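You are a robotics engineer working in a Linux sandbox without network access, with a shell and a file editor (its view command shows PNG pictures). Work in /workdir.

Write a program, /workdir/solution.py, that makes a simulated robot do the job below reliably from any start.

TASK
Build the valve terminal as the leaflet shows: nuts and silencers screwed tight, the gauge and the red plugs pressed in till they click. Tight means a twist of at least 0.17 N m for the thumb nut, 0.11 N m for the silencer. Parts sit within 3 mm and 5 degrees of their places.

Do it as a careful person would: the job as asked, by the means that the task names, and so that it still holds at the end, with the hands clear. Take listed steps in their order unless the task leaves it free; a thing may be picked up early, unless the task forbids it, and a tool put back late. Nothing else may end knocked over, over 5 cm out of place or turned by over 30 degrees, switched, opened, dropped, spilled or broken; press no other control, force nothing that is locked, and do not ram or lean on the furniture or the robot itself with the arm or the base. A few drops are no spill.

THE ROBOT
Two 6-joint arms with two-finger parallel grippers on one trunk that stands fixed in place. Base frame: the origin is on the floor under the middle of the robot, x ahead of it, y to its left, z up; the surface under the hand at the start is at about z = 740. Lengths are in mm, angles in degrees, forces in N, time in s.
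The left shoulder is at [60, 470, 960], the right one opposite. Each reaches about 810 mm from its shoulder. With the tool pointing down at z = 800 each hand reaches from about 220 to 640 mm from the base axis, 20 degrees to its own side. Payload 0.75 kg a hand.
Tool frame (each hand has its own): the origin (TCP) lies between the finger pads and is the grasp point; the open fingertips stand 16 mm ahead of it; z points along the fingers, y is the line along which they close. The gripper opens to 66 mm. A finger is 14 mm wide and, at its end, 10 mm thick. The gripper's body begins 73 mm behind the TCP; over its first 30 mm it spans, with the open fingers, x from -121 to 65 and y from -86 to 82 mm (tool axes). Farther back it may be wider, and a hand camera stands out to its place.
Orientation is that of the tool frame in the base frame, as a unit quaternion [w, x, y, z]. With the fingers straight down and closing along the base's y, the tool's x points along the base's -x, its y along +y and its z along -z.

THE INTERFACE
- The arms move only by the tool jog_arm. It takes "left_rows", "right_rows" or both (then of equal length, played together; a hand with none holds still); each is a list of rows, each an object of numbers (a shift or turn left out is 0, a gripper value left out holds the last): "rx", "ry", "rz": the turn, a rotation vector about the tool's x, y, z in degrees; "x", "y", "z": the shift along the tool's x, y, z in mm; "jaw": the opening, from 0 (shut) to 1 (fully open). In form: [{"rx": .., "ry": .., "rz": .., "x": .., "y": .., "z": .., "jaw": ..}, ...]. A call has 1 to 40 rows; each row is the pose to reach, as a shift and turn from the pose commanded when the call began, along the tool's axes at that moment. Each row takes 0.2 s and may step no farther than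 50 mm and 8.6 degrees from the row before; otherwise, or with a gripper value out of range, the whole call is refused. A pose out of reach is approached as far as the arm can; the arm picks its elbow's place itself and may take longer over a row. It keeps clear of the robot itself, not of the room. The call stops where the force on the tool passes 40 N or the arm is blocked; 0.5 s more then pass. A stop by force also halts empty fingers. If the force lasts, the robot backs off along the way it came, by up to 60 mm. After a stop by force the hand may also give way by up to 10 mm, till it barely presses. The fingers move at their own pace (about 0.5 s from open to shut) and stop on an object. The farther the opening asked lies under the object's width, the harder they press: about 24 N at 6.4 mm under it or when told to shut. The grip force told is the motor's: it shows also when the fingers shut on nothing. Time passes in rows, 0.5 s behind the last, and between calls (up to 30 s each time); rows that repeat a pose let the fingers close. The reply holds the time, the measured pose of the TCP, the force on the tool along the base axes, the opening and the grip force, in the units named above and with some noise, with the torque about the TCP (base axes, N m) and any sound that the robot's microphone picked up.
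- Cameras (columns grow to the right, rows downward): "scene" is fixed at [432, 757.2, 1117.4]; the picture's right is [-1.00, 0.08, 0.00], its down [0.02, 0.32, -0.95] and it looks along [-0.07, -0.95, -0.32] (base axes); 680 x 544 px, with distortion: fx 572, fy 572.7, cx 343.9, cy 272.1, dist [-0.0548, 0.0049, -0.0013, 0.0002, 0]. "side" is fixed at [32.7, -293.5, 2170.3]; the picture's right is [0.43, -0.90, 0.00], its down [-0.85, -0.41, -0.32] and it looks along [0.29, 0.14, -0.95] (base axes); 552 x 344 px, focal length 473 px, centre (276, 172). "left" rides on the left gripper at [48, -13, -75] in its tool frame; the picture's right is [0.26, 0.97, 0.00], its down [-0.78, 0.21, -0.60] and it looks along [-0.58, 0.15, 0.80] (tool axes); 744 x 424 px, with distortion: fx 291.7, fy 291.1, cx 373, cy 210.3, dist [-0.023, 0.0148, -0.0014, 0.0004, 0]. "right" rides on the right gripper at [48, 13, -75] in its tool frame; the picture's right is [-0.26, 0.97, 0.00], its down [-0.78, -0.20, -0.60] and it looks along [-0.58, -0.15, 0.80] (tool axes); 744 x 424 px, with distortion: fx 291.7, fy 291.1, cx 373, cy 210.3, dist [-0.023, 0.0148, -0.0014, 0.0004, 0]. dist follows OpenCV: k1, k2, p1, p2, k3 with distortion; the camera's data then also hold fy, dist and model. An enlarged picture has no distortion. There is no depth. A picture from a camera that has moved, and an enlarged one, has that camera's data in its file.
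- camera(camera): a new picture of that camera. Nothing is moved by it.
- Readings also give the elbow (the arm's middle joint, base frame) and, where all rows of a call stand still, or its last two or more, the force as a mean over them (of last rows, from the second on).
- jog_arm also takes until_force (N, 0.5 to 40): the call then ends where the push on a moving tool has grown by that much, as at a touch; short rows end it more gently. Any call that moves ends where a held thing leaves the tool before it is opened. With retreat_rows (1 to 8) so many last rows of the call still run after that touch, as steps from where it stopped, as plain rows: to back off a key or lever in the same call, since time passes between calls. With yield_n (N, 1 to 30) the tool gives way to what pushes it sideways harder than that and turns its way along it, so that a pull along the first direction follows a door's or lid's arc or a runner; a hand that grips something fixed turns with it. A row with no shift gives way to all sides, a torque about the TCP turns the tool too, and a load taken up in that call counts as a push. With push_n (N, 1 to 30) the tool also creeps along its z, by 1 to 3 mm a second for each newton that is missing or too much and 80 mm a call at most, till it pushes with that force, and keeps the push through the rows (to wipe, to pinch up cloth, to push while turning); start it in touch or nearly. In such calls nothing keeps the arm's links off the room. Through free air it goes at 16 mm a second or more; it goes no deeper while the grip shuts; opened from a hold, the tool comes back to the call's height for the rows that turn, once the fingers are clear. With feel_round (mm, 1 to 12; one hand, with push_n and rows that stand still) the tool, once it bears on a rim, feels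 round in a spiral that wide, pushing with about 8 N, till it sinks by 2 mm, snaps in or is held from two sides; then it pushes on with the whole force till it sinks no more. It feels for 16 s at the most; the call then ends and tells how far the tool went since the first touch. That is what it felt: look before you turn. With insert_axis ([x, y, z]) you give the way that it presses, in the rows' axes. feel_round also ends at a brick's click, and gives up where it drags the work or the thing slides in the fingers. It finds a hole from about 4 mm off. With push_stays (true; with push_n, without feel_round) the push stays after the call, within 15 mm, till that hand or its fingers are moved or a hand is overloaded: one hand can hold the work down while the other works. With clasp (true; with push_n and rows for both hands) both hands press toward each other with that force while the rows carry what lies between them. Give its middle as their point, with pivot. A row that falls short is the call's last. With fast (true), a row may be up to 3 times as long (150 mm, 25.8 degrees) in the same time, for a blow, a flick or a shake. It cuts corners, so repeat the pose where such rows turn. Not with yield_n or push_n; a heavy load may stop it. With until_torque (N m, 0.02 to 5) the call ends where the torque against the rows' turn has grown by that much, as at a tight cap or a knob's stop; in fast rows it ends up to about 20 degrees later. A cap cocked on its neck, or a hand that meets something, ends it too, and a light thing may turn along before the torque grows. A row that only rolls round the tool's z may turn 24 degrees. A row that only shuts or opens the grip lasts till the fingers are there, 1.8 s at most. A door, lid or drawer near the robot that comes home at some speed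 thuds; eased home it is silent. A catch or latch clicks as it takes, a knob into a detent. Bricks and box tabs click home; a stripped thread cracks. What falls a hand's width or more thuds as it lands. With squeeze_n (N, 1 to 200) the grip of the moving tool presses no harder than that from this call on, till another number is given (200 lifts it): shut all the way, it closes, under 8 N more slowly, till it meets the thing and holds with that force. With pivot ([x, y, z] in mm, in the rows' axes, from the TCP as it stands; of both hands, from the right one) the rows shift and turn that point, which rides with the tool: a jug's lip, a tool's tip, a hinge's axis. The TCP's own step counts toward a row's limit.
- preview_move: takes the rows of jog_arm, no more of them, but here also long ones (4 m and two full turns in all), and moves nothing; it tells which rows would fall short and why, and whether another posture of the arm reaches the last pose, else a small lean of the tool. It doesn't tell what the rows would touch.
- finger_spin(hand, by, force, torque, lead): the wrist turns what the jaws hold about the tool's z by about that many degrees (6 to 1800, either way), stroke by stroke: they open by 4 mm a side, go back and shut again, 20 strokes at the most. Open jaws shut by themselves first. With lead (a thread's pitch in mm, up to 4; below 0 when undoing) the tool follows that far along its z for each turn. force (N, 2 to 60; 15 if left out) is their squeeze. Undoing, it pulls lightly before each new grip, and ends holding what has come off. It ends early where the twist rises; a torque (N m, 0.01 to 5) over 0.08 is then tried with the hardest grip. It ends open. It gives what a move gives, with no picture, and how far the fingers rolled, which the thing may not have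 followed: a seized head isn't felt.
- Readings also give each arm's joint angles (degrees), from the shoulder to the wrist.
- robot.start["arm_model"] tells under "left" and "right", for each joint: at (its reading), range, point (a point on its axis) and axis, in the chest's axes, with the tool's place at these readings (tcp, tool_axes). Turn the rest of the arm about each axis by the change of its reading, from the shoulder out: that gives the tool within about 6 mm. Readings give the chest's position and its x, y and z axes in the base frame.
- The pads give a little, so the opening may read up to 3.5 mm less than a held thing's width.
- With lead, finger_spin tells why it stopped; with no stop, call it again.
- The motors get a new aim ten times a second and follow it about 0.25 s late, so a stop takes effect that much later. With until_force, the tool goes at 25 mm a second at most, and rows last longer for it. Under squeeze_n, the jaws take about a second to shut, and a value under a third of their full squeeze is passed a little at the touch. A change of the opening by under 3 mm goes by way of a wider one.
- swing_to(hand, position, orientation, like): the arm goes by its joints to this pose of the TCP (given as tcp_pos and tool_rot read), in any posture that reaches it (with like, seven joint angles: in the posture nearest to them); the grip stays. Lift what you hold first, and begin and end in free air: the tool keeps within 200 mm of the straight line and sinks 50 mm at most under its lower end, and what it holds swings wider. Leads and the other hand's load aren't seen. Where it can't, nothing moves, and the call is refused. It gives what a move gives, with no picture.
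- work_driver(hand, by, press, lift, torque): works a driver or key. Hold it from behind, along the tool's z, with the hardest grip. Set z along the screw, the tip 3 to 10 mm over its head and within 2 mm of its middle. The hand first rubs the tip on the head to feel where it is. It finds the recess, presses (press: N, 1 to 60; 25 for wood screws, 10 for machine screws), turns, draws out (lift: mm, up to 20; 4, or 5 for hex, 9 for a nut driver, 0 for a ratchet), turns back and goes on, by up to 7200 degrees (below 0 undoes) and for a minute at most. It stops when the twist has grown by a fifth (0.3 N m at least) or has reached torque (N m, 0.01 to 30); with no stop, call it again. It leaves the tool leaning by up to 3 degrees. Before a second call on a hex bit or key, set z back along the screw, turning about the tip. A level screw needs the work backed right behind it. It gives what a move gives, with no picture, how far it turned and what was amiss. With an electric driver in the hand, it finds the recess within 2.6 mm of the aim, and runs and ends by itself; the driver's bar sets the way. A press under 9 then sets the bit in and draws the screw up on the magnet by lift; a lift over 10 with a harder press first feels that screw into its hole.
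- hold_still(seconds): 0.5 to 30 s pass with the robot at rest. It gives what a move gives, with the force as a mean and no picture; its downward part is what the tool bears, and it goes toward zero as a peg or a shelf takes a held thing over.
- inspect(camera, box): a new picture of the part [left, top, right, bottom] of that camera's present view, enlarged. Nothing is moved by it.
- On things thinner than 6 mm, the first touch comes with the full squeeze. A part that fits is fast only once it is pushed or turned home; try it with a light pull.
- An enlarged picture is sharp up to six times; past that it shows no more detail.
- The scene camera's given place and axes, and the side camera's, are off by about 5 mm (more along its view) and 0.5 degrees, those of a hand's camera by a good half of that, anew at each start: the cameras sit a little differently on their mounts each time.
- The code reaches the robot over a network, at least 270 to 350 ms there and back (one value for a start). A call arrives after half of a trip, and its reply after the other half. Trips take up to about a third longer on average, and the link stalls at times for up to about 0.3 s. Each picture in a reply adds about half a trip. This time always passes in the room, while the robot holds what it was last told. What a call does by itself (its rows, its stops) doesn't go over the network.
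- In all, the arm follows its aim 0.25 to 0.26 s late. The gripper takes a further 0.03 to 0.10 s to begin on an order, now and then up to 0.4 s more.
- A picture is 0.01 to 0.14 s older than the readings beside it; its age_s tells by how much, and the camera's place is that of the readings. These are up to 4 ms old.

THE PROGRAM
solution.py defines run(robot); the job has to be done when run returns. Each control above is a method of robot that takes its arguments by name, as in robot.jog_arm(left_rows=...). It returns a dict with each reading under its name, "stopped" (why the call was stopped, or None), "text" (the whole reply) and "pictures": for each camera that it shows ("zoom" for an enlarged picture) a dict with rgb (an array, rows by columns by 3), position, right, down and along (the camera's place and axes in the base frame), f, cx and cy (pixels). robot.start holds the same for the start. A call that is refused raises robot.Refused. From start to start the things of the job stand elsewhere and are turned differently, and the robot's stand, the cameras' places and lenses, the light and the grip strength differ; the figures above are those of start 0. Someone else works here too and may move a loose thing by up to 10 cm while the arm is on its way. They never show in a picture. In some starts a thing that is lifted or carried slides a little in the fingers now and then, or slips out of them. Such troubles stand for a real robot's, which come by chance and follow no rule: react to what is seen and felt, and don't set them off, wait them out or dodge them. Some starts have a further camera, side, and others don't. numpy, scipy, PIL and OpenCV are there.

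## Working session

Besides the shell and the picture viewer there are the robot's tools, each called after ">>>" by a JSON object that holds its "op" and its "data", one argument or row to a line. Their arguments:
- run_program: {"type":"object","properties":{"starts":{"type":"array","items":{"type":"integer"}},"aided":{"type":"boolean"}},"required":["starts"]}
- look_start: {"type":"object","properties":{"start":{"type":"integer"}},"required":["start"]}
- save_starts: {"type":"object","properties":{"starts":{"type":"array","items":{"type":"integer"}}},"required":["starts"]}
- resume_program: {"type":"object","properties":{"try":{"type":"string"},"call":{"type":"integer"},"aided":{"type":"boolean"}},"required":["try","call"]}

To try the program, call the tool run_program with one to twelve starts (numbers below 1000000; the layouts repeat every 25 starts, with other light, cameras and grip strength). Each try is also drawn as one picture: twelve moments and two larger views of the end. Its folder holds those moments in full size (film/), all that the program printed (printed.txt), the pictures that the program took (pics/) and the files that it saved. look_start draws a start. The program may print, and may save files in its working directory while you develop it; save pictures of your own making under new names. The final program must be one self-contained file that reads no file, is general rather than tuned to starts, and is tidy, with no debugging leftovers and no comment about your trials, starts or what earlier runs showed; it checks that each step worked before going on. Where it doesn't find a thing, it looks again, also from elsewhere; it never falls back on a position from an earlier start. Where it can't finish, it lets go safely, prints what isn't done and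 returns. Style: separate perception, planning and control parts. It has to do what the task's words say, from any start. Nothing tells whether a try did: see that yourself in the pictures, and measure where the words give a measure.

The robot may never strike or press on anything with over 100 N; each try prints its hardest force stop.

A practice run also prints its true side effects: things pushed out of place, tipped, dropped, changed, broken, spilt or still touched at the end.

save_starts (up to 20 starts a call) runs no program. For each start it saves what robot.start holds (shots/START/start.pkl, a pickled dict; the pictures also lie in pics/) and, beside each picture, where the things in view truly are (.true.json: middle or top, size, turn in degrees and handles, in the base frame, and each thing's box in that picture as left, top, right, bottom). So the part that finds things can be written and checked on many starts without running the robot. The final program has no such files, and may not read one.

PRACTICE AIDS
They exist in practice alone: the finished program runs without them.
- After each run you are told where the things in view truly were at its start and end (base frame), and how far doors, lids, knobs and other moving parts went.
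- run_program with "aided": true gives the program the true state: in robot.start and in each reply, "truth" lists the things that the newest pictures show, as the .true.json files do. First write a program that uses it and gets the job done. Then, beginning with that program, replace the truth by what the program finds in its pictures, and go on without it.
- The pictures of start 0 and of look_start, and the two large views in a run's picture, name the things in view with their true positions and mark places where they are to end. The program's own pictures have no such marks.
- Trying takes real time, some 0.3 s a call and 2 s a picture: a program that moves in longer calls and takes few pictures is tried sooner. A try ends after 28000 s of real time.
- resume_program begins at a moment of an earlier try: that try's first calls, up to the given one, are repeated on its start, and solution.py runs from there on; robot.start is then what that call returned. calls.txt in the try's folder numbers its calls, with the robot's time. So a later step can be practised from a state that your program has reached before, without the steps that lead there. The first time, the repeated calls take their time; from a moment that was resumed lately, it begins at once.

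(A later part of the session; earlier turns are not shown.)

```bash
cd /workdir; ls runs | tail -12; for r in 159 162 171; do echo == $r; grep -E "DROPPED|TROUBLE|DONE|pick |truth study|set down|stock|gripped" runs/030_start$r/notes.txt | cut -c1-220; done
```

```text
030_start152
030_start153
030_start154
030_start155
030_start157
030_start159
030_start160
030_start162
030_start164
030_start166
030_start171
030_start173
== 159
[42 123] stock [('blue valve', 495.0, 177.0, 763.0), ('blue valve', 302.0, 107.0, 763.0), ('green valve', 399.0, 101.0, 763.0), ('orange valve', 409.0, 195.0, 763.0), ('clamp bar', 536.0, -47.0, 745.0), ('blanking block'
[45 148] pick left 1.4 [ -0.     2.87  32.72 119.27 119.27 -15.7 ] 54 66.0 [490.68 173.72 771.59] [ 0.22  0.13 -0.97]
[57 164] gripped 53.6 54 [ 0.8  -0.01  1.03 -0.02 -0.58  0.01]
[67 182] DROPPED blue valve [491.13 176.37 799.74]
[67 182] TROUBLE the blue valve on place 1 injected drop
[86 228] stock [('blue valve', 302.0, 107.0, 763.0), ('green valve', 399.0, 101.0, 763.0), ('orange valve', 409.0, 195.0, 763.0), ('clamp bar', 536.0, -47.0, 745.0), ('blanking block', 437.0, 18.0, 757.0), ('blue valve',
[98 255] truth study left blue valve [-0.08 -0.17 -1.63] yaw -0.3 tilt 0.77 0 [492.0, 184.0, 763.0] 8.0
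[101 269] pick left 1.36 [ -0.     2.87  32.72 119.27 119.27 -15.7 ] 54 66.0 [488.55 182.95 771.75] [ 0.25  0.05 -0.97]
[112 284] gripped 53.6 54 [ 2.38  0.9   0.73 -0.42  0.04  0.05]
[141 324] DONE the blue valve on place 1
[145 333] pick left 3.61 [   0.      2.87   32.72  119.27 -119.27   15.7 ] 54 66.0 [399.59  99.01 771.84] [-0.24  0.11 -0.97]
[156 349] gripped 53.7 54 [-1.56 -0.44 -0.4   0.7  -0.34 -0.13]
[166 366] DROPPED green valve [391.53  66.07 795.04]
[166 366] TROUBLE the green valve on place 2 injected drop
[185 413] stock [('blue valve', 302.0, 107.0, 763.0), ('orange valve', 409.0, 195.0, 763.0), ('clamp bar', 536.0, -47.0, 745.0), ('blanking block', 437.0, 18.0, 757.0), ('green valve', 423.0, 64.0, 762.0)]
[197 440] truth study left green valve [-0.44  0.59 -1.43] yaw -0.16 tilt 13.89 13 [421.0, 63.0, 768.0] 156.0
[200 454] pick left 6.91 [   0.      4.24   37.84  119.27 -119.27   15.7 ] 54 66.0 [425.46  64.73 783.04] [-0.33 -0.11 -0.94]
[210 469] gripped 54.0 54 [-0.4   1.24  0.7   0.46 -0.37 -0.23]
[243 515] DONE the green valve on place 2
[262 568] truth study left blue valve [-0.57  0.62  1.71] yaw -0.59 tilt 2.87 0 [302.0, 107.0, 763.0] 133.0
[267 590] pick right 2.21 [   2.53   -0.     28.1  -176.54    0.     35.12] 22 38.0 [298.48 106.16 767.27] [ 0.26  0.22 -0.94]
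[278 606] gripped 21.7 22 [ 2.9  -0.83  0.74  0.3   0.28 -0.14]
[288 623] DROPPED blue valve [306.89  18.87 793.83]
[288 623] TROUBLE the blue valve on place 4 injected drop
[309 681] stock [('orange valve', 409.0, 195.0, 763.0), ('clamp bar', 536.0, -47.0, 745.0), ('blanking block', 437.0, 18.0, 757.0), ('blue valve', 266.0, 61.0, 762.0)]
[321 708] truth study left blue valve [ 0.77  2.53 -1.01] yaw -152.69 tilt 103.72 100 [272.0, 72.0, 755.0] -30.0
[324 732] pick left 8.73 [  0.    11.01  20.55  63.73 -63.73  72.67] 54 66.0 [272.27  74.73 765.18] [ 0.1  -0.08 -0.99]
[335 748] gripped 53.2 54 [ 0.54  0.99  1.08 -0.22 -0.21 -0.29]
[349 768] set down 0.1
[358 790] pick right 5.81 [   0.      9.19   31.19  100.84 -100.84   41.77] 54 66.0 [339.6  109.61 759.35] [ 0.62  0.35 -0.7 ]
[369 806] gripped 53.8 54 [ 1.38  0.4   0.13 -0.48 -1.22  0.39]
[384 831] set down 1.37
[403 865] truth study right blue valve [-1.76  2.41  1.06] yaw 0.14 tilt 2.73 0 [468.0, -324.0, 763.0] -90.0
[406 877] pick right 0.08 [ -0.    0.   28.6   0.  180.    0. ] 22 38.0 [ 466.58 -322.02  769.36] [ 0.05 -0.   -1.  ]
[418 893] gripped 21.6 22 [ 0.73 -0.38  0.42 -0.48 -0.14  0.97]
[448 933] DONE the blue valve on place 4
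[464 970] truth study left orange valve [0.04 0.77 0.38] yaw -0.43 tilt 2.8 0 [410.0, 195.0, 763.0] -46.0
[467 983] pick left 4.14 [ -0.     0.    28.6  127.28 127.28  -0.  ] 54 66.0 [410.04 195.81 768.5 ] [ 0.04  0.02 -1.  ]
[478 1000] gripped 53.6 54 [ 0.81 -0.61  0.42 -0.13  0.18  0.01]
[487 1019] DROPPED orange valve [399.35 103.05 794.1 ]
[487 1019] TROUBLE the orange valve on place 5 injected drop
[506 1067] stock [('clamp bar', 536.0, -47.0, 745.0), ('blanking block', 437.0, 18.0, 757.0), ('orange valve', 404.0, 100.0, 763.0)]
[518 1094] truth study left orange valve [-0.56  1.33  0.64] yaw -0.11 tilt 3.05 0 [404.0, 99.0, 763.0] -32.0
[521 1107] pick left 4.15 [ -0.     0.    28.6  127.28 127.28  -0.  ] 54 66.0 [403.51 100.   768.61] [ 0.04  0.03 -1.  ]
[533 1124] gripped 53.7 54 [ 0.27 -0.5   0.7   0.66 -0.01 -0.7 ]
[546 1144] set down 0.14
[555 1165] pick right 1.57 [  -0.     -2.87   32.72 -119.27  119.27   15.7 ] 54 66.0 [285.19 110.83 770.01] [ 0.13  0.22 -0.97]
[565 1180] gripped 53.4 54 [ 0.89  0.5  -0.39 -0.5   0.5   0.31]
[599 1225] DONE the orange valve on place 5
[617 1272] truth study blanking block unseen [([507.0, -54.0, 757.0], 24.0, 0), ([507.0, -54.0, 757.0], 24.0, 0)]
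[617 1272] TROUBLE the blanking block on place 3 the blanking block is not where it was
[636 1329] stock [('clamp bar', 536.0, -47.0, 745.0), ('blanking block', 507.0, -52.0, 756.0)]
[648 1370] truth study right blanking block [-0.78  1.61 -1.6 ] yaw 0.02 tilt 0.18 0 [507.0, -54.0, 757.0] 24.0
[651 1389] pick right 2.18 [ -0.     1.45  33.01 123.4  123.4   -8.09] 54 66.0 [504.66 -52.45 772.34] [ 0.12  0.05 -0.99]
[660 1402] gripped 53.1 54 [-0.01 -0.54  0.62 -0.25 -0.01  0.24]
[670 1420] DROPPED blanking block [456.22 -76.92 794.63]
[670 1420] TROUBLE the blanking block on place 3 injected drop
[690 1475] stock [('clamp bar', 536.0, -47.0, 745.0), ('blanking block', 451.0, -121.0, 756.0)]
[702 1513] truth study right blanking block [-0.8   2.23 -0.65] yaw 168.62 tilt 89.95 90 [450.0, -120.0, 751.0] -121.0
[705 1545] pick right 9.72 [-12.  -11.1  15.  -90.   -0.    0. ] 30 46.0 [ 458.95 -124.63  761.79] [-0.  0. -1.]
[716 1561] gripped 29.1 30 [ 0.14  0.05  1.49 -0.14  0.41  0.86]
[729 1582] set down 1.01
[751 1620] truth study right blanking block [-0.76  1.69 -0.29] yaw -178.76 tilt 89.2 90 [468.0, -325.0, 751.0] -32.0
[755 1638] pick right 5.66 [ -0.    -8.81  28.76 -95.85  95.85  47.27] 54 66.0 [ 477.28 -328.03  760.88] [-0.51  0.3  -0.8 ]
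[766 1654] gripped 53.2 54 [-0.46  0.27 -0.07 -0.63 -0.48  0.16]
[781 1679] set down 2.23
[789 1691] pick right 0.29 [  -0.     -0.     33.1  -127.28  127.28    0.  ] 54 66.0 [ 525.85 -607.88  774.38] [ 0.01  0.   -1.  ]
[800 1706] gripped 53.0 54 [ 0.63  0.    0.51  0.02 -0.12  0.52]
== 162
[42 122] stock [('blue valve', 471.0, 113.0, 762.0), ('blue valve', 561.0, 197.0, 762.0), ('green valve', 327.0, -66.0, 762.0), ('orange valve', 646.0, 141.0, 762.0), ('clamp bar', 578.0, 28.0, 745.0), ('blanking block',
[57 175] truth study left blue valve [ 7.43 -3.51 -1.69] yaw -0.46 tilt 1.09 0 [552.0, 202.0, 763.0] 68.0
[60 189] pick left 4.48 [ -0.     4.25  32.26 114.93 114.93 -22.86] 54 66.0 [558.17 193.54 771.58] [ 0.13  0.36 -0.92]
[72 206] gripped 53.5 54 [ 0.88 -0.21 -0.3  -0.07  1.22 -0.09]
[81 223] DROPPED blue valve [518.6  117.02 796.02]
[81 223] TROUBLE the blue valve on place 1 injected drop
[100 270] stock [('blue valve', 471.0, 113.0, 762.0), ('green valve', 327.0, -66.0, 762.0), ('orange valve', 646.0, 141.0, 762.0), ('clamp bar', 578.0, 28.0, 745.0), ('blanking block', 407.0, 169.0, 756.0), ('blue valve'
[115 304] truth study left blue valve [ 7.72 -3.67 -1.3 ] yaw 0.8 tilt 0.5 0 [461.0, 115.0, 763.0] 174.0
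[118 316] pick left 4.74 [  -0.     -0.86   28.54 -123.4   123.4     8.09] 54 66.0 [467.78 111.06 767.67] [ 0.13 -0.02 -0.99]
[130 334] gripped 53.6 54 [-0.31 -0.11  0.07 -0.2  -0.36 -0.4 ]
[143 354] set down 0.39
[166 407] truth study left blue valve [ 7.58 -4.19 -0.26] yaw -0.35 tilt 1.56 0 [338.0, 114.0, 763.0] -120.0
[171 428] pick right 2.1 [  -0.     -4.25   32.26 -114.93  114.93   22.86] 54 66.0 [345.29 109.12 772.94] [ 0.22  0.32 -0.92]
[183 446] gripped 53.2 54 [-0.03  0.22  0.79  0.46 -0.23  0.48]
[214 488] DONE the blue valve on place 1
[229 519] truth study right green valve [ 6.69 -0.39 -1.28] yaw -0.49 tilt 0.9 0 [321.0, -62.0, 763.0] -176.0
[232 534] pick right 0.67 [  -0.     -1.45   33.01 -123.4   123.4     8.09] 54 66.0 [326.73 -63.51 772.52] [ 0.14 -0.   -0.99]
[244 552] gripped 53.6 54 [ 0.37 -0.35 -0.02 -0.16 -0.44  0.12]
[253 568] DROPPED green valve [326.8  -63.05 808.4 ]
[253 568] TROUBLE the green valve on place 2 injected drop
[274 626] stock [('orange valve', 646.0, 141.0, 762.0), ('clamp bar', 578.0, 28.0, 745.0), ('blanking block', 407.0, 169.0, 756.0), ('blue valve', 514.0, 115.0, 762.0), ('green valve', 311.0, -73.0, 762.0)]
[287 654] truth study right green valve [ 6.84 -2.29  0.21] yaw 0.23 tilt 2.86 0 [304.0, -70.0, 763.0] 164.0
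[290 669] pick right 0.74 [  -0.     -1.45   33.01 -123.4   123.4     8.09] 54 66.0 [309.84 -71.23 772.59] [ 0.14 -0.08 -0.99]
[300 684] gripped 53.2 54 [ 0.93 -2.58 -0.37  0.65 -0.21 -0.14]
[333 729] DONE the green valve on place 2
[346 760] truth study left blue valve [ 7.76 -3.92 -1.83] yaw -0.04 tilt 0.89 0 [506.0, 120.0, 763.0] 52.0
[349 772] pick left 4.88 [   0.86   -0.     28.54 -179.61    0.     11.77] 22 38.0 [513.22 116.88 767.74] [ 0.09 -0.07 -0.99]
[360 787] gripped 21.7 22 [-0.15 -0.12  0.58  0.36 -0.42 -0.55]
[370 805] DROPPED blue valve [469.87  -7.38 787.84]
[370 805] TROUBLE the blue valve on place 4 injected drop
[389 852] stock [('orange valve', 646.0, 141.0, 762.0), ('clamp bar', 578.0, 28.0, 745.0), ('blanking block', 407.0, 169.0, 756.0), ('blue valve', 605.0, -49.0, 751.0)]
[401 889] truth study right blue valve [ 6.76 -4.71 -0.11] yaw 17.61 tilt 78.02 78 [596.0, -48.0, 757.0] -179.0
[404 905] pick right 4.89 [   0.      3.3    27.72  110.4  -110.4    29.58] 54 66.0 [599.87 -54.51 760.26] [ 0.69  0.28 -0.67]
[416 923] gripped 53.3 54 [ 1.67 -0.25  0.05 -0.7  -2.2   0.04]
[432 950] set down -0.02
[439 962] pick right 0.09 [ -0.    0.   28.6   0.  180.    0. ] 22 38.0 [ 476.25 -551.5   767.39] [ 0.   -0.01 -1.  ]
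[451 978] gripped 21.6 22 [ 0.23 -0.5   0.82 -0.23  0.28  0.4 ]
[481 1021] DONE the blue valve on place 4
[485 1038] pick left 6.65 [  -0.     -3.3    27.72 -110.4   110.4    29.58] 54 66.0 [640.37 142.95 766.96] [ 0.49 -0.09 -0.87]
[499 1058] gripped 53.5 54 [ 1.46  1.53  0.5  -0.83 -0.3  -0.13]
[509 1078] DROPPED orange valve [564.95 184.66 797.48]
[509 1078] TROUBLE the orange valve on place 5 injected drop
[528 1126] stock [('clamp bar', 578.0, 28.0, 745.0), ('blanking block', 407.0, 169.0, 756.0), ('orange valve', 525.0, 174.0, 751.0)]
[540 1163] truth study left orange valve [ 7.68 -2.13 -0.77] yaw -142.26 tilt 90.21 90 [515.0, 177.0, 751.0] -56.0
[543 1177] pick left 8.86 [  0.    11.01  23.45  74.77 -74.77  65.57] 54 66.0 [521.92 174.79 761.42] [ 0.12 -0.05 -0.99]
[570 1210] gripped 53.6 54 [ 0.25  0.88  0.97  0.29 -0.34 -0.5 ]
[583 1230] set down 0.73
[606 1286] truth study left orange valve [ 7.27 -3.36 -0.55] yaw -31.26 tilt 91.13 90 [340.0, 113.0, 751.0] -119.0
[611 1309] pick right 6.21 [   0.      9.19   31.19  100.84 -100.84   41.77] 54 66.0 [340.16 108.07 761.02] [ 0.66  0.29 -0.69]
[622 1326] gripped 54.0 54 [ 1.22 -0.52  0.2  -0.49 -1.1  -0.32]
[639 1358] set down -0.47
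[646 1369] pick right 0.29 [  -0.     -0.     33.1  -127.28  127.28    0.  ] 54 66.0 [ 476.21 -550.35  771.5 ] [-0.  0. -1.]
[657 1385] gripped 53.3 54 [-0.16  0.09  0.26 -0.36  0.14  0.82]
[708 1453] DONE the orange valve on place 5
[712 1466] pick left 4.74 [  -0.     -0.     28.6  -127.28  127.28    0.  ] 54 66.0 [408.79 174.78 768.43] [-0. -0. -1.]
[723 1482] gripped 52.9 54 [ 0.1  -0.56  0.51  0.56  0.02 -0.6 ]
[732 1498] DROPPED blanking block [419.09  49.53 788.99]
[732 1498] TROUBLE the blanking block on place 3 injected drop
[751 1545] stock [('clamp bar', 578.0, 28.0, 745.0), ('blanking block', 454.0, 60.0, 751.0)]
[764 1598] truth study left blanking block [ 7.38 -3.75 -1.29] yaw 91.21 tilt 90.0 90 [445.0, 64.0, 756.0] 90.0
[767 1619] pick left 10.29 [-12.  -11.1  15.  -90.   -0.    0. ] 30 46.0 [450.3   74.64 764.32] [ 0.   -0.21 -0.98]
[794 1652] gripped 29.2 30 [ 0.11 -0.4   1.26  0.02  0.41  0.17]
[798 1657] TROUBLE the blanking block on place 3 there is no place for the blanking block as it is held
[810 1691] set down -1.91
[833 1745] stock [('clamp bar', 578.0, 28.0, 745.0), ('blanking block', 430.0, 196.0, 755.0)]
== 171
[42 123] stock [('blue valve', 597.0, 273.0, 762.0), ('blue valve', 417.0, 160.0, 762.0), ('green valve', 387.0, 269.0, 762.0), ('orange valve', 602.0, 179.0, 762.0), ('clamp bar', 575.0, -79.0, 745.0), ('blanking block'
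[57 170] truth study left blue valve [ 1.94  2.07 -1.06] yaw -0.1 tilt 1.02 0 [417.0, 159.0, 763.0] 45.0
[60 183] pick left 1.32 [ -0.     2.87  32.72 119.27 119.27 -15.7 ] 54 66.0 [416.47 160.25 772.27] [ 0.17  0.19 -0.97]
[71 199] gripped 53.5 54 [-0.4   1.31  1.32 -0.13 -0.7   0.05]
[80 216] DROPPED blue valve [416.11 163.23 801.73]
[80 216] TROUBLE the blue valve on place 1 injected drop
[99 265] stock [('blue valve', 597.0, 273.0, 762.0), ('green valve', 387.0, 269.0, 762.0), ('orange valve', 602.0, 179.0, 762.0), ('clamp bar', 575.0, -79.0, 745.0), ('blue valve', 437.0, 159.0, 762.0), ('blanking block'
[111 299] truth study left blue valve [0.28 2.32 1.12] yaw 0.2 tilt 2.85 0 [437.0, 158.0, 763.0] 52.0
[114 311] pick left 1.36 [ -0.     2.87  32.72 119.27 119.27 -15.7 ] 54 66.0 [436.22 158.51 772.6 ] [ 0.13  0.24 -0.96]
[125 327] gripped 53.8 54 [ 0.75  0.65  1.08  0.28 -0.02  0.13]
[197 420] DONE the blue valve on place 1
[212 451] truth study left green valve [0.09 1.55 0.88] yaw 0.33 tilt 2.87 0 [386.0, 269.0, 763.0] 48.0
[215 466] pick left 2.82 [   0.      2.87   32.72  119.27 -119.27   15.7 ] 54 66.0 [384.3  268.19 773.6 ] [ 0.14  0.23 -0.96]
[227 484] gripped 53.8 54 [-0.65  0.36 -0.02 -0.56  0.3  -0.18]
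[236 500] DROPPED green valve [384.38 271.14 801.24]
[236 500] TROUBLE the green valve on place 2 injected drop
[255 552] stock [('blue valve', 597.0, 273.0, 762.0), ('orange valve', 602.0, 179.0, 762.0), ('clamp bar', 575.0, -79.0, 745.0), ('blanking block', 533.0, 82.0, 756.0), ('green valve', 354.0, 261.0, 763.0)]
[267 581] truth study left green valve [ 1.79  0.86 -0.62] yaw 12.82 tilt 89.07 90 [353.0, 261.0, 751.0] 13.0
[271 607] pick left 8.56 [   0.     -6.76   30.81 -105.7  -105.7   -35.88] 54 66.0 [346.65 259.56 758.4 ] [ 0.7   0.35 -0.62]
[281 624] gripped 53.5 54 [ 0.86 -0.44  0.11  1.37  0.64  0.36]
[296 649] set down -0.04
[316 690] truth study left green valve [ 0.87  1.22 -0.86] yaw -0.52 tilt 0.99 0 [339.0, 162.0, 763.0] 0.0
[319 706] pick left 2.83 [   0.      2.87   32.72  119.27 -119.27   15.7 ] 54 66.0 [336.73 163.52 771.38] [ 0.26 -0.01 -0.97]
[338 732] gripped 53.6 54 [-0.18 -0.51  0.63  0.13  0.25  0.05]
[370 789] DONE the green valve on place 2
[385 825] truth study left blue valve [ 1.17  3.59 -1.52] yaw -0.16 tilt 0.83 0 [597.0, 270.0, 763.0] 73.0
[389 838] pick left 6.48 [ -0.     5.55  31.61 110.4  110.4  -29.58] 54 66.0 [596.16 267.67 771.56] [ 0.14  0.48 -0.87]
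[400 856] gripped 54.0 54 [-0.48  1.68 -0.23 -0.32  0.52  0.32]
[410 876] DROPPED blue valve [596.   275.04 799.09]
[410 876] TROUBLE the blue valve on place 4 injected drop
[429 926] stock [('orange valve', 602.0, 179.0, 762.0), ('clamp bar', 575.0, -79.0, 745.0), ('blanking block', 533.0, 82.0, 756.0), ('blue valve', 582.0, 278.0, 751.0)]
[441 963] truth study left blue valve [ 0.89  2.44 -0.65] yaw 155.61 tilt 89.43 90 [584.0, 264.0, 751.0] -98.0
[445 977] pick left 11.2 [ -0.   -13.01  31.98 -95.85  95.85  47.27] 54 66.0 [580.02 259.42 762.98] [ 0.32  0.51 -0.8 ]
[455 992] gripped 53.5 54 [-0.19  0.73  0.37 -0.74  0.35  0.28]
[470 1018] set down 0.47
[479 1037] pick left 4.1 [ -0.     5.55  31.61 110.4  110.4  -29.58] 54 66.0 [494.65 258.73 771.62] [-0.24 -0.44 -0.87]
[499 1063] gripped 53.7 54 [ 0.11 -0.12 -0.2  -0.26 -0.09  0.36]
[528 1104] DONE the blue valve on place 4
[544 1136] truth study left orange valve [ 1.28  2.96 -1.  ] yaw 0.84 tilt 0.29 0 [600.0, 176.0, 763.0] 126.0
[548 1149] pick left 8.12 [  -0.     -2.53   28.1  -114.93  114.93   22.86] 54 66.0 [599.27 181.86 768.78] [ 0.22 -0.3  -0.93]
[562 1169] gripped 53.5 54 [ 2.04 -0.83  1.5   0.77 -0.09  0.42]
[572 1187] DROPPED orange valve [566.42 186.44 797.03]
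[572 1187] TROUBLE the orange valve on place 5 injected drop
[591 1234] stock [('clamp bar', 575.0, -79.0, 745.0), ('blanking block', 533.0, 82.0, 756.0), ('orange valve', 567.0, 182.0, 763.0)]
[603 1262] truth study left orange valve [ 1.76  3.56 -1.66] yaw 0.11 tilt 0.8 0 [566.0, 179.0, 763.0] 153.0
[606 1274] pick left 7.65 [  -0.     -1.71   28.38 -119.27  119.27   15.7 ] 54 66.0 [565.87 182.32 768.18] [ 0.22 -0.13 -0.97]
[616 1291] gripped 53.5 54 [ 2.29  0.98 -0.61  0.25  0.45 -0.62]
[630 1313] set down 0.53
[639 1335] pick right 4.52 [  -0.     -6.5    33.26 -110.4   110.4    29.58] 54 66.0 [336.7  156.99 772.42] [ 0.25  0.43 -0.87]
[650 1351] gripped 53.7 54 [ 1.59 -0.12 -0.33  0.23  0.32  0.22]
[683 1397] DONE the orange valve on place 5
[696 1428] truth study left blanking block [ 2.57  2.82 -1.53] yaw 0.84 tilt 0.51 0 [531.0, 80.0, 757.0] -110.0
[700 1448] pick left 5.86 [   0.      2.53   28.1   114.93 -114.93   22.86] 54 66.0 [533.52  85.88 767.42] [-0.12 -0.37 -0.92]
[710 1464] gripped 53.2 54 [-1.59  2.13  0.83 -0.52 -0.07 -0.07]
[720 1484] DROPPED blanking block [509.7  103.71 798.81]
[720 1484] TROUBLE the blanking block on place 3 injected drop
[739 1534] stock [('clamp bar', 575.0, -79.0, 745.0), ('blanking block', 547.0, 90.0, 757.0)]
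[751 1574] truth study left blanking block [ 1.05  3.01 -0.86] yaw -161.91 tilt 90.18 90 [545.0, 86.0, 751.0] 64.0
[754 1603] pick left 12.93 [ -14.87   10.72   15.    -15.7   119.27 -119.27] 30 46.0 [531.93  92.86 760.74] [ 0.26 -0.03 -0.97]
[765 1619] gripped 29.2 30 [ 1.61  0.94  0.69 -0.21 -0.37  0.12]
[778 1642] set down 0.36
[787 1664] pick right 8.72 [   0.      9.19   31.19  100.84 -100.84   41.77] 54 66.0 [328.06 157.54 758.06] [ 0.62  0.35 -0.7 ]
[797 1680] gripped 52.7 54 [ 1.99 -0.42  0.21 -0.47 -0.7  -0.11]
[812 1710] set down 1.07
[819 1721] pick right 1.03 [  -0.     -2.87   32.72 -119.27  119.27   15.7 ] 54 66.0 [ 493.13 -492.57  773.43] [ 0.13 -0.23 -0.96]
[829 1737] gripped 53.1 54 [ 0.44  0.29  0.11 -0.08 -0.37  0.03]
```

```bash
cd /workdir; for r in 152 157 160 173; do echo == $r; grep -E "DROPPED|TROUBLE|DONE|pick |truth study|set down|gripped" runs/030_start$r/notes.txt | cut -c1-200; done
```

```text
== 152
[57 173] truth study thumb nut unseen [([507.0, -47.0, 749.0], -67.0, 0), ([544.0, -195.0, 749.0], 140.0, 0), ([507.0, -47.0, 749.0], -67.0, 0)]
[57 173] TROUBLE the thumb nut on the left stud the thumb nut is not where it was
[88 274] truth study right thumb nut [ 0.52 -0.14  2.72] yaw -43.01 tilt 0.97 0 [544.0, -195.0, 749.0] 140.0
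[92 297] pick right 5.7 [   5.55   -0.     22.21 -173.87    0.     46.59] 24.4 40.4 [ 537.93 -195.88  764.72] [ 0.5   0.06 -0.86]
[101 312] gripped 23.4 24.4 [-0.23  0.19  0.11 -0.07 -0.68  0.1 ]
[111 330] DROPPED thumb nut [472.54 -60.63 808.06]
[111 330] TROUBLE the thumb nut on the left stud injected drop
[145 425] truth study right thumb nut [ 0.35 -0.91  2.31] yaw 73.05 tilt 1.54 0 [526.0, -35.0, 749.0] -147.0
[149 446] pick right 5.52 [ -4.81  -2.77  22.21 -39.   145.55  10.45] 24.4 40.4 [522.53 -40.3  764.57] [ 0.33  0.34 -0.88]
[159 462] gripped 23.4 24.4 [ 1.27  0.28 -0.18 -0.42 -0.13 -0.16]
[174 486] set down 1.62
[183 508] pick left 1.21 [ -0.     0.    19.2   46.59 173.87  -0.  ] 24.4 40.4 [342.46 148.89 761.4 ] [ 0.  0. -1.]
[213 546] gripped 23.6 24.4 [-1.   -2.24 -3.    0.89 -0.29 -0.5 ]
[240 600] DONE the thumb nut on the left stud
[253 636] truth study right thumb nut [ 0.62 -0.45  2.18] yaw 61.24 tilt 1.03 0 [564.0, -135.0, 749.0] 88.0
[256 660] pick right 3.19 [   2.78   -0.74   23.32 -175.04   23.04   23.04] 24.4 40.4 [ 562.95 -138.81  765.56] [ 0.17  0.19 -0.97]
[268 677] gripped 23.6 24.4 [ 2.06  0.08  0.13 -0.48  0.13 -0.25]
[277 694] DROPPED thumb nut [ 544.45 -151.08  801.16]
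[277 694] TROUBLE the thumb nut on the right stud injected drop
[309 782] truth study right thumb nut [ 0.45 -0.13  2.21] yaw 107.55 tilt 1.12 0 [540.0, -148.0, 749.0] 87.0
[312 801] pick right 0.93 [   0.     -0.     19.2  -142.8   109.58    0.  ] 24.4 40.4 [ 540.96 -149.34  761.34] [-0.01  0.01 -1.  ]
[322 816] gripped 24.0 24.4 [ 0.52 -0.3   2.31 -0.33 -0.33  0.48]
[348 864] DONE the thumb nut on the right stud
[352 884] pick right 3.44 [ -1.79  -1.79  23.1  -60.76 146.69  12.09] 19.6 35.6 [557.48 -95.72 763.55] [ 0.27  0.27 -0.92]
[365 903] gripped 18.5 19.6 [ 1.39 -0.39  0.71 -0.56 -0.03 -0.16]
[374 922] DROPPED silencer [ 523.53 -121.38  800.35]
[374 922] TROUBLE the silencer in the far exhaust injected drop
[398 1003] pick right 3.81 [ -2.19  -1.26  23.1  -40.91 152.68   8.14] 19.6 35.6 [ 638.56 -188.69  763.41] [ 0.33  0.2  -0.92]
[418 1030] gripped 18.6 19.6 [ 1.54  0.53 -0.71 -0.52  0.21 -0.03]
[431 1052] set down 0.79
[438 1063] pick right 0.25 [ -0.    -0.    28.1  -46.59 173.87   0.  ] 19.6 35.6 [ 519.78 -274.44  767.78] [ 0.  0. -1.]
[449 1079] gripped 18.5 19.6 [ 0.13  0.04  0.25 -0.47  0.02  0.62]
[478 1128] DONE the silencer in the far exhaust
[491 1162] truth study right silencer [ 1.72 -0.83 -0.34] yaw 1.48 tilt 88.98 90 [527.0, -168.0, 750.0] 5.0
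[495 1179] pick right 5.87 [   6.76    0.     25.81   -0.   -142.5    -0.  ] 19.6 35.6 [ 528.98 -172.44  757.16] [-0.06  0.78 -0.62]
[505 1195] gripped 18.5 19.6 [ 0.93  1.04  0.23  0.85 -0.49  0.52]
[515 1215] DROPPED silencer [ 526.57 -149.17  808.15]
[515 1215] TROUBLE the silencer in the near exhaust injected drop
[547 1306] truth study right silencer [ 2.23 -0.81 -0.84] yaw 63.2 tilt 89.15 90 [531.0, -216.0, 750.0] -4.0
[550 1317] pick right 8.65 [ 11.1   0.   17.   -0.  -90.   -0. ] 19.6 35.6 [ 533.52 -211.46  760.07] [ 0.03 -0.01 -1.  ]
[559 1332] gripped 18.4 19.6 [ 1.1   1.36  0.87 -0.18  0.02  0.27]
[573 1354] set down -0.46
[583 1374] pick right 5.7 [   8.81   -0.     23.76 -161.44    0.     79.61] 19.6 35.6 [ 486.51 -548.34  758.26] [-0.3   0.53 -0.79]
[593 1390] gripped 18.7 19.6 [-0.06 -0.64  0.62 -0.57 -0.19  0.68]
[607 1414] set down 0.72
[616 1427] pick right 0.25 [   0.     -0.     28.1  -173.87   46.59    0.  ] 19.6 35.6 [ 489.94 -545.41  768.45] [ 0.  0. -1.]
[628 1444] gripped 18.5 19.6 [-0.29  1.11  0.6  -0.09 -0.73  1.02]
[659 1496] DONE the silencer in the near exhaust
[662 1508] pick right 0.08 [ -0.     0.    32.6   23.49 178.46  -0.  ] 35.8 51.8 [ 336.85 -322.93  772.71] [ 0.  0. -1.]
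[672 1524] gripped 34.4 35.8 [ 0.23 -0.25  0.88 -0.1  -0.07  1.02]
[681 1542] DROPPED gauge [ 363.89 -278.19  785.79]
[681 1542] TROUBLE the gauge in its port injected drop
[713 1652] truth study right gauge [ 1.74 -1.51 -0.82] yaw 6.97 tilt 142.11 141 [374.0, -313.0, 764.0] 50.0
[716 1664] pick right 14.2 [-4.1  -1.1  15.74 -2.95 22.37 14.81] 35.8 51.8 [ 376.92 -316.4   767.35] [ 0.2  -0.18 -0.96]
[727 1680] gripped 34.0 35.8 [ 1.04  0.94  0.14 -0.43  0.05 -0.07]
[742 1706] set down -1.03
[749 1721] pick right 10.55 [  6.76  -0.    17.19 -57.86   0.   170.45] 35.8 51.8 [ 481.96 -526.64  756.82] [-0.53 -0.31 -0.79]
[761 1742] gripped 34.2 35.8 [ 1.01  0.05 -0.07 -0.18 -0.5  -0.43]
== 157
[46 152] pick left 1.11 [ -0.    0.   19.2   0.  180.    0. ] 24.4 40.4 [311.79  32.57 760.71] [-0. -0. -1.]
[55 165] gripped 24.1 24.4 [ 0.74  1.81  1.19 -0.11  0.55 -0.34]
[65 182] DROPPED thumb nut [312.13  33.64 800.91]
[65 182] TROUBLE the thumb nut on the left stud injected drop
[96 265] truth study left thumb nut [-4.26 -1.84  2.46] yaw 128.03 tilt 1.04 0 [317.0, 39.0, 749.0] 168.0
[99 285] pick left 1.1 [ -0.     0.    19.2   46.59 173.87  -0.  ] 24.4 40.4 [312.21  34.97 761.42] [-0.    0.02 -1.  ]
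[109 299] gripped 24.1 24.4 [ 0.77  0.85  0.43  0.22  0.51 -0.78]
[136 342] DONE the thumb nut on the left stud
[140 359] pick right 3.44 [ -3.68  -2.12  22.86 -40.91 152.68   8.14] 24.4 40.4 [ 562.79 -116.88  763.31] [ 0.33  0.19 -0.93]
[149 372] gripped 23.7 24.4 [-0.21 -0.56  0.17  0.32 -0.44 -0.14]
[158 388] DROPPED thumb nut [ 534.18 -136.01  800.66]
[158 388] TROUBLE the thumb nut on the right stud injected drop
[190 474] truth study right thumb nut [-5.98 -4.64  0.71] yaw 154.52 tilt 1.33 0 [540.0, -131.0, 749.0] 180.0
[193 494] pick right 1.26 [ -0.     0.    19.2   46.59 173.87  -0.  ] 24.4 40.4 [ 534.28 -135.84  760.13] [-0.02 -0.01 -1.  ]
[202 508] gripped 23.5 24.4 [-0.86 -0.16  0.34 -0.18 -0.45  0.45]
[230 553] DONE the thumb nut on the right stud
[233 568] pick right 0.25 [ -0.    -0.    28.1  -90.   155.88   0.  ] 19.6 35.6 [ 393.7  -299.18  767.82] [-0.  0. -1.]
[245 585] gripped 18.5 19.6 [-0.24 -0.25  0.16 -0.04 -0.28  0.8 ]
[254 602] DROPPED silencer [ 392.44 -299.93  799.74]
[254 602] TROUBLE the silencer in the far exhaust injected drop
[277 678] pick right 1.63 [ -0.    0.   28.1   0.  180.    0. ] 19.6 35.6 [501.83 -84.   767.53] [ 0. -0. -1.]
[298 704] gripped 18.6 19.6 [ 0.24 -1.48  0.98  0.02  0.19  0.55]
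[326 748] DONE the silencer in the far exhaust
[338 782] truth study right silencer [-5.55 -3.6  -1.4 ] yaw -90.7 tilt 89.59 90 [391.0, -344.0, 766.0] 172.0
[341 797] pick right 6.42 [   8.51   -2.28   23.76 -154.43   20.33   76.16] 19.6 35.6 [ 384.05 -349.14  773.59] [ 0.18  0.59 -0.79]
[351 811] gripped 18.4 19.6 [-1.16 -0.02  0.26 -0.77  0.24  0.12]
[360 827] DROPPED silencer [ 388.62 -325.64  810.48]
[360 827] TROUBLE the silencer in the near exhaust injected drop
[392 916] truth study left silencer [158.18 250.3  -48.25] yaw -58.65 tilt 90.74 0 [436.0, -178.0, 795.0] 170.0
[395 930] pick left 12.3 [  11.26    0.     23.5    -0.   -120.     -0.  ] 19.6 35.6 [591.91  74.37 760.73] [ 0.41 -0.31 -0.86]
[405 946] gripped 15.1 19.6 [ 1.66  0.12  0.93  0.23  0.09 -1.03]
[406 947] TROUBLE the silencer in the near exhaust the fingers did not shut on the silencer as they should
[438 1035] truth study left silencer [150.34 259.8  -51.01] yaw 148.17 tilt 90.09 0 [436.0, -178.0, 795.0] 170.0
[442 1047] pick left 14.05 [  11.26    0.     23.5    -0.   -120.     -0.  ] 19.6 35.6 [587.03  81.02 760.77] [ 0.4  -0.31 -0.87]
[451 1062] gripped 15.2 19.6 [ 2.07 -0.34  0.32  0.36  0.06 -0.87]
[455 1066] TROUBLE the silencer in the near exhaust the silencer does not show in the fingers
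[458 1084] TROUBLE the silencer in the near exhaust the left arm did not get where it should (stopped in row 15 (left hand): the held thing left the tool; the commanded pose is now the measured one)
[492 1173] truth study silencer unseen [([436.0, -178.0, 795.0], 170.0, 0), ([155.0, -368.0, 10.0], 155.0, 100), ([436.0, -178.0, 795.0], 170.0, 0)]
[492 1173] TROUBLE the silencer in the near exhaust the silencer is not where it was
[523 1264] truth study silencer unseen [([436.0, -178.0, 795.0], 170.0, 0), ([155.0, -368.0, 10.0], 155.0, 100), ([436.0, -178.0, 795.0], 170.0, 0)]
[523 1264] TROUBLE the silencer in the near exhaust the silencer is not where it was
[555 1351] truth study left silencer [ 54.47 256.78 -46.05] yaw 53.82 tilt 86.63 0 [436.0, -178.0, 795.0] 170.0
[559 1367] pick left 12.29 [  14.39   -0.     20.86 -142.8     0.    109.58] 19.6 35.6 [492.01  71.11 764.4 ] [-0.08 -0.2  -0.98]
[569 1383] gripped 15.4 19.6 [ 0.24 -0.27  0.84 -0.07  0.63 -0.19]
[571 1386] TROUBLE the silencer in the near exhaust the left arm did not get where it should (stopped in row 7 (left hand): the held thing left the tool; the commanded pose is now the measured one)
[608 1478] truth study silencer unseen [([436.0, -178.0, 795.0], 170.0, 0), ([155.0, -368.0, 10.0], 155.0, 100), ([436.0, -178.0, 795.0], 170.0, 0)]
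[608 1478] TROUBLE the silencer in the near exhaust the silencer is not where it was
[640 1574] truth study silencer unseen [([436.0, -178.0, 795.0], 170.0, 0), ([155.0, -368.0, 10.0], 155.0, 100), ([436.0, -178.0, 795.0], 170.0, 0)]
[640 1574] TROUBLE the silencer in the near exhaust the silencer is not where it was
[673 1667] truth study silencer unseen [([436.0, -178.0, 795.0], 170.0, 0), ([155.0, -368.0, 10.0], 155.0, 100), ([436.0, -178.0, 795.0], 170.0, 0)]
[673 1667] TROUBLE the silencer in the near exhaust the silencer is not where it was
== 160
[46 152] pick right 5.2 [ -5.55   0.    22.21   0.   150.     0.  ] 24.4 40.4 [ 624.16 -399.06  764.92] [ 0.5   0.01 -0.87]
[55 165] gripped 23.5 24.4 [ 0.74  0.35 -0.16  0.27 -0.04  0.05]
[64 181] DROPPED thumb nut [ 629.89 -397.7   800.95]
[64 181] TROUBLE the thumb nut on the left stud injected drop
[88 258] pick right 5.45 [  2.78   4.81  22.21 139.3   80.43 -37.33] 24.4 40.4 [ 347.33 -410.62  765.01] [-0.25 -0.43 -0.87]
[98 273] gripped 24.0 24.4 [-0.33 -0.57  1.03 -0.13 -0.15 -0.31]
[112 298] set down 1.25
[121 319] pick left 0.86 [   0.    -0.    19.2 -180.     0.     0. ] 24.4 40.4 [337.92 154.54 761.31] [ 0.01  0.01 -1.  ]
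[131 333] gripped 23.6 24.4 [-0.09  0.76  0.    0.12  0.21 -0.6 ]
[158 376] DONE the thumb nut on the left stud
[171 412] truth study right thumb nut [ 5.12 10.18  2.31] yaw -176.22 tilt 159.17 180 [583.0, -428.0, 749.0] 71.0
[174 447] pick right 15.45 [  0.    0.   -0.4   0.    0.  120. ] 24.4 40.4 [ 587.47 -421.54  761.7 ] [ 0.22  0.05 -0.97]
[184 468] gripped 23.4 24.4 [ 2.31  0.27  0.96 -0.43  0.28 -0.01]
[194 487] DROPPED thumb nut [ 585.69 -422.98  818.63]
[194 487] TROUBLE the thumb nut on the right stud injected drop
[227 574] truth study thumb nut unseen [([675.0, -257.0, 749.0], 94.0, 180), ([414.0, 52.0, 831.0], -86.0, 0), ([675.0, -257.0, 749.0], 94.0, 180)]
[227 574] TROUBLE the thumb nut on the right stud the thumb nut is not where it was
[260 668] truth study right thumb nut [ 1.95 11.75  2.31] yaw -146.97 tilt 178.5 180 [675.0, -257.0, 749.0] 94.0
[264 702] pick right 17.06 [ -1.48   5.51  -1.17  20.58 -15.79 103.48] 24.4 40.4 [ 670.87 -248.78  762.23] [ 0.37  0.15 -0.91]
[276 720] gripped 23.5 24.4 [ 0.03  0.17  0.41 -0.37 -0.12  0.85]
[291 743] set down 2.14
[317 805] pick right 11.6 [  7.91  -0.     2.29 -57.86   0.   170.45] 24.4 40.4 [ 495.52 -498.17  758.81] [-0.29  0.51 -0.81]
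[327 822] gripped 23.6 24.4 [-0.51 -1.2   1.13 -0.54  0.31  0.4 ]
[343 848] set down -0.38
[352 863] pick right 5.78 [   6.1    -0.     15.13 -149.66    0.    100.  ] 24.4 40.4 [ 483.37 -486.07  761.68] [ 0.2  -0.33 -0.92]
[362 878] gripped 23.7 24.4 [-0.3  -0.7  -0.15  0.42  0.36 -0.04]
[377 908] set down 2.15
[397 945] truth study right thumb nut [8.8  7.68 2.84] yaw -166.35 tilt 52.84 52 [487.0, -501.0, 751.0] 177.0
[401 965] pick right 1.84 [ -0.    0.   19.2   0.  180.    0. ] 24.4 40.4 [ 498.1  -503.87  758.26] [-0.16  0.78 -0.6 ]
[412 981] gripped 23.7 24.4 [1.34 0.83 0.87 1.29 0.14 0.43]
[439 1034] DONE the thumb nut on the right stud
[442 1052] pick right 0.33 [ -0.    -0.    28.1  -68.88 166.3    0.  ] 19.6 35.6 [ 562.76 -285.04  767.8 ] [ 0.  0. -1.]
[453 1067] gripped 18.5 19.6 [-0.    0.31  2.33 -0.13 -0.41  0.51]
[462 1083] DROPPED silencer [ 504.57 -234.5   786.61]
[462 1083] TROUBLE the silencer in the far exhaust injected drop
[485 1157] pick right 4.24 [ -2.86  -1.65  22.72 -39.   145.55  10.45] 19.6 35.6 [ 657.91 -197.85  763.64] [ 0.44  0.24 -0.87]
[496 1172] gripped 18.5 19.6 [ 1.53  0.02 -0.59 -0.49  0.18 -0.18]
[509 1196] set down 0.41
[516 1206] pick right 0.32 [ -0.    -0.    28.1  -90.   155.88   0.  ] 19.6 35.6 [ 494.12 -491.79  767.69] [-0. -0. -1.]
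[527 1221] gripped 18.4 19.6 [ 0.17 -1.11  0.68  0.13  0.51  0.89]
[557 1273] DONE the silencer in the far exhaust
[569 1305] truth study right silencer [ 3.44  6.99 -0.77] yaw 140.35 tilt 97.58 100 [512.0, -272.0, 750.0] 76.0
[572 1329] pick right 8.54 [  11.1    -0.     17.   -127.28    0.    127.28] 19.6 35.6 [ 513.44 -261.81  761.58] [-0.08  0.11 -0.99]
[582 1343] gripped 18.5 19.6 [-0.31  0.43  0.24 -0.18  0.31 -0.03]
[584 1347] TROUBLE the silencer in the near exhaust the right arm did not get where it should (stopped in row 8 (right hand): the held thing left the tool; the commanded pose is now the measured one)
[619 1436] truth study right silencer [ 2.83  7.53 -0.95] yaw -42.06 tilt 88.89 90 [512.0, -270.0, 750.0] 25.0
[629 1460] pick right 8.5 [  11.1    -0.     17.   -127.28    0.    127.28] 19.6 35.6 [ 512.04 -257.94  762.  ] [-0.01 -0.02 -1.  ]
[639 1474] gripped 17.9 19.6 [-0.24 -0.8   0.92 -0.02  0.31  0.57]
[648 1490] DROPPED silencer [ 505.92 -245.    809.72]
[648 1490] TROUBLE the silencer in the near exhaust injected drop
[680 1582] truth study right silencer [ 3.36  7.31 -1.18] yaw 21.12 tilt 89.16 90 [513.0, -276.0, 750.0] 18.0
[683 1595] pick right 8.5 [  11.1    -0.     17.   -127.28    0.    127.28] 19.6 35.6 [ 513.85 -263.4   761.94] [ 0.01 -0.01 -1.  ]
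[692 1608] gripped 18.3 19.6 [ 0.16 -1.33  0.16  0.36  0.37  0.3 ]
[706 1631] set down -1.02
[714 1644] pick right 5.62 [   8.81   -0.     23.76 -161.44    0.     79.61] 19.6 35.6 [ 482.64 -553.94  756.83] [-0.52 -0.3  -0.8 ]
[726 1661] gripped 18.3 19.6 [ 0.37 -0.11 -0.07 -0.14 -0.81  0.33]
[741 1685] set down 0.47
[762 1720] truth study right silencer [ 9.48  6.19 -0.08] yaw 110.75 tilt 0.52 0 [471.0, -561.0, 762.0] 96.0
[765 1729] pick right 0.22 [  -0.     -0.     28.1  -127.28  127.28    0.  ] 19.6 35.6 [ 480.02 -554.83  767.66] [ 0.    0.01 -1.  ]
[776 1745] gripped 18.7 19.6 [-0.08  1.08  0.25 -0.57 -0.56  1.17]
== 173
[45 144] pick right 5.51 [ -3.92  -3.92  22.21 -57.99 140.    15.54] 24.4 40.4 [521.08 -98.8  764.01] [ 0.34  0.36 -0.87]
[60 164] gripped 23.6 24.4 [-0.11 -0.34  0.33  0.01 -0.65 -0.71]
[70 182] DROPPED thumb nut [ 510.19 -104.32  795.94]
[70 182] TROUBLE the thumb nut on the left stud injected drop
[102 270] truth study right thumb nut [-8.04 -1.25  1.44] yaw -18.23 tilt 90.39 90 [498.0, -118.0, 753.0] 137.0
[105 304] pick right 8.75 [ 13.    0.   12.6  -0.  -90.   -0. ] 24.4 40.4 [ 487.92 -122.34  768.16] [ 0.01  0.   -1.  ]
[115 319] gripped 23.1 24.4 [-1.13 -0.29  0.11  0.02 -0.68  0.57]
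[128 340] set down 2.88
[136 356] pick right 4.9 [   6.76   -0.     21.41 -170.45    0.     57.86] 24.4 40.4 [ 491.76 -492.89  766.55] [ 0.16 -0.27 -0.95]
[146 370] gripped 23.5 24.4 [ 0.49  0.97  0.41 -0.22  0.43  0.03]
[161 395] set down 0.56
[170 416] pick left 0.99 [   0.     -0.     19.2  -155.88   90.      0.  ] 24.4 40.4 [338.12 151.48 761.21] [ 0.01  0.02 -1.  ]
[180 430] gripped 23.3 24.4 [ 0.77 -0.14  0.52  0.45  0.43 -0.85]
[206 478] DONE the thumb nut on the left stud
[222 518] truth study right thumb nut [ 78.42 -84.68 -78.37] yaw -102.77 tilt 18.03 0 [414.0, 52.0, 831.0] 120.0
[225 538] pick right 4.84 [ -6.53   1.75  21.41  18.63 141.47  -6.32] 24.4 40.4 [493.24 -43.95 764.41] [-0.05  0.33 -0.94]
[235 552] gripped 21.2 24.4 [ 0.69  0.59  0.73 -0.04 -0.4   0.15]
[244 568] DROPPED thumb nut [464.04 -72.1  806.  ]
[244 568] TROUBLE the thumb nut on the right stud injected drop
[277 656] truth study thumb nut unseen [([414.0, 52.0, 831.0], 120.0, 0), ([515.0, -219.0, 749.0], 77.0, 0), ([414.0, 52.0, 831.0], 120.0, 0)]
[277 656] TROUBLE the thumb nut on the right stud the thumb nut is not where it was
[309 754] truth study right thumb nut [-7.52 -0.15  1.73] yaw 106.26 tilt 1.27 0 [515.0, -219.0, 749.0] 77.0
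[312 772] pick right 0.01 [   0.     -0.     19.2  -155.88   90.      0.  ] 24.4 40.4 [ 508.52 -220.67  761.17] [-0.01  0.02 -1.  ]
[321 785] gripped 23.6 24.4 [ 0.36 -0.23 -0.54 -0.27 -0.19  0.26]
[349 844] DONE the thumb nut on the right stud
[352 862] pick right 0.31 [ -0.    -0.    28.1  -46.59 173.87   0.  ] 19.6 35.6 [ 594.55 -462.95  766.99] [ 0.  0. -1.]
[364 878] gripped 18.7 19.6 [ 1.76  1.02  1.78 -0.31  0.13  0.48]
[373 893] DROPPED silencer [ 594.81 -462.96  802.16]
[373 893] TROUBLE the silencer in the far exhaust injected drop
[396 974] pick right 0.67 [ -0.    0.   28.1   0.  180.    0. ] 19.6 35.6 [ 584.02 -267.41  767.19] [ 0.  0. -1.]
[408 990] gripped 18.4 19.6 [-0.1   0.   -0.37 -0.51 -0.12  0.73]
[437 1034] DONE the silencer in the far exhaust
[449 1069] truth study right silencer [-6.91 -1.6  -1.45] yaw 100.38 tilt 89.2 90 [609.0, -353.0, 750.0] -179.0
[453 1086] pick right 6.6 [  10.31   -0.     24.91 -161.44    0.     79.61] 19.6 35.6 [ 602.8  -356.62  758.33] [-0.07  0.6  -0.8 ]
[462 1099] gripped 18.4 19.6 [-0.96  0.11 -0.5  -0.84  0.09  0.22]
[472 1115] DROPPED silencer [ 524.99 -286.92  796.46]
[472 1115] TROUBLE the silencer in the near exhaust injected drop
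[504 1209] truth study right silencer [-7.1  -1.94 -1.78] yaw -10.03 tilt 91.95 90 [475.0, -276.0, 750.0] 136.0
[507 1222] pick right 9.67 [ 13.   0.  17.  -0. -90.  -0.] 19.6 35.6 [ 471.69 -273.58  761.76] [ 0.03  0.02 -1.  ]
[543 1264] gripped 18.6 19.6 [ 0.31  0.69 -2.48 -0.22 -0.14 -0.09]
[557 1284] set down -1.97
[566 1296] pick right 5.81 [   6.76    0.     25.81   -0.   -142.5    -0.  ] 19.6 35.6 [ 495.46 -503.14  755.28] [ 0.    0.79 -0.61]
[577 1312] gripped 18.7 19.6 [ 0.32 -1.01 -0.35  1.76  0.3   0.35]
[592 1337] set down -0.8
[599 1347] pick right 0.22 [ -0.    -0.    28.1  -23.49 178.46   0.  ] 19.6 35.6 [ 495.63 -499.48  767.55] [-0.    0.01 -1.  ]
[611 1362] gripped 18.5 19.6 [ 0.61 -0.58  1.3  -0.6   0.37  0.85]
[638 1406] DONE the silencer in the near exhaust
[644 1420] pick right 0.09 [  -0.     -0.     32.6  -127.28  127.28    0.  ] 35.8 51.8 [ 340.5  -354.07  772.73] [ 0.01  0.   -1.  ]
[654 1434] gripped 34.8 35.8 [-0.89  0.36 -0.12 -0.35 -0.21  0.76]
[663 1452] DROPPED gauge [ 340.91 -353.09  799.99]
[663 1452] TROUBLE the gauge in its port injected drop
[697 1545] truth study gauge unseen [([363.0, -427.0, 757.0], -116.0, 180), ([363.0, -427.0, 757.0], -116.0, 180)]
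[697 1545] TROUBLE the gauge in its port the gauge is not where it was
[729 1669] truth study right gauge [-7.41 -1.42 -0.51] yaw 83.12 tilt 179.26 180 [363.0, -427.0, 757.0] -116.0
[732 1681] pick right 13.27 [  0.    0.   14.9   0.    0.  120. ] 35.8 51.8 [ 355.75 -428.14  759.1 ] [ 0.01 -0.01 -1.  ]
[742 1697] gripped 35.0 35.8 [-1.17  0.24  0.26  0.28 -0.44 -0.06]
[757 1720] set down -2.42
[764 1735] pick right 10.56 [  6.76  -0.    17.19 -57.86   0.   170.45] 35.8 51.8 [ 486.45 -495.29  756.31] [-0.44 -0.42 -0.79]
```

```bash
cd /workdir; ls runs/030_start159; head -c 1500 runs/030_start159/calls.txt; ls runs/030_start159/pics | head; du -sh runs; df -h . | tail -1
```

```text
calls.txt
film
film.png
log.pkl
notes.txt
pics
printed.txt
solution.py
1 2.6 s swing_to
2 4.3 s swing_to
3 10.7 s jog_arm
4 11.0 s camera
5 16.5 s jog_arm
6 16.8 s camera
7 22.4 s jog_arm
8 22.7 s camera
9 29.3 s jog_arm
10 29.6 s camera
11 35.9 s jog_arm
12 36.3 s camera
13 42.9 s jog_arm
14 50.0 s jog_arm
15 50.4 s camera
16 54.6 s jog_arm
17 54.9 s camera
18 60.0 s jog_arm
19 60.4 s camera
20 66.8 s jog_arm
21 67.2 s camera
22 73.1 s jog_arm
23 73.4 s camera
24 80.5 s jog_arm
25 80.8 s camera
26 83.1 s jog_arm
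27 83.5 s camera
28 86.6 s jog_arm
29 86.9 s camera
30 93.0 s jog_arm
31 99.6 s jog_arm
32 100.0 s camera
33 104.3 s jog_arm
34 104.6 s camera
35 109.3 s jog_arm
36 109.6 s camera
37 113.1 s jog_arm
38 113.4 s camera
39 117.7 s jog_arm
40 118.1 s camera
41 123.1 s jog_arm
42 123.5 s camera
43 147.5 s jog_arm
44 147.9 s camera
45 148.5 s inspect
46 150.9 s jog_arm
47 152.6 s jog_arm
48 153.7 s swing_to
49 154.8 s swing_to
50 155.9 s swing_to
51 157.0 s swing_to
52 158.1 s swing_to
53 159.1 s swing_to
54 160.2 s swing_to
55 161.2 s swing_to
56 162.3 s swing_to
57 163.8 s jog_arm
58 166.3 s jog_arm
59 168.0 s jog_arm
60 168.3 s camera
61 168.9 s inspect
62 171.0 s jog_arm
63 174.7 s jog_arm
64 176.6 s jog_arm
65 178.1 s jog_arm
66 180.0 s jog_arm
67 181.5 s jog_arm
68 185.1 s jog_arm
69 185.4 s camera
70 187.7 s jog_arm
71 188.1 s camera
72 191.2 s jog_arm
73 191.5 s camera
74 197.3 s jog_arm
75 204.5 s jog_arm
76 204.9 s camera
77 209.2 s jog_arm
78 209.5 s camera
79 214.0 s jog_arm
80 214.3 s camera
81 217.8 s jog_arm
82 218.2 s camera
8000_left.json
000_left.png
000_right.json
000_right.png
000_scene.json
000_scene.png
000_side.json
000_side.png
005_right.json
005_right.png
11G	runs
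/dev/vda        252G   13G   69G  16% /
```

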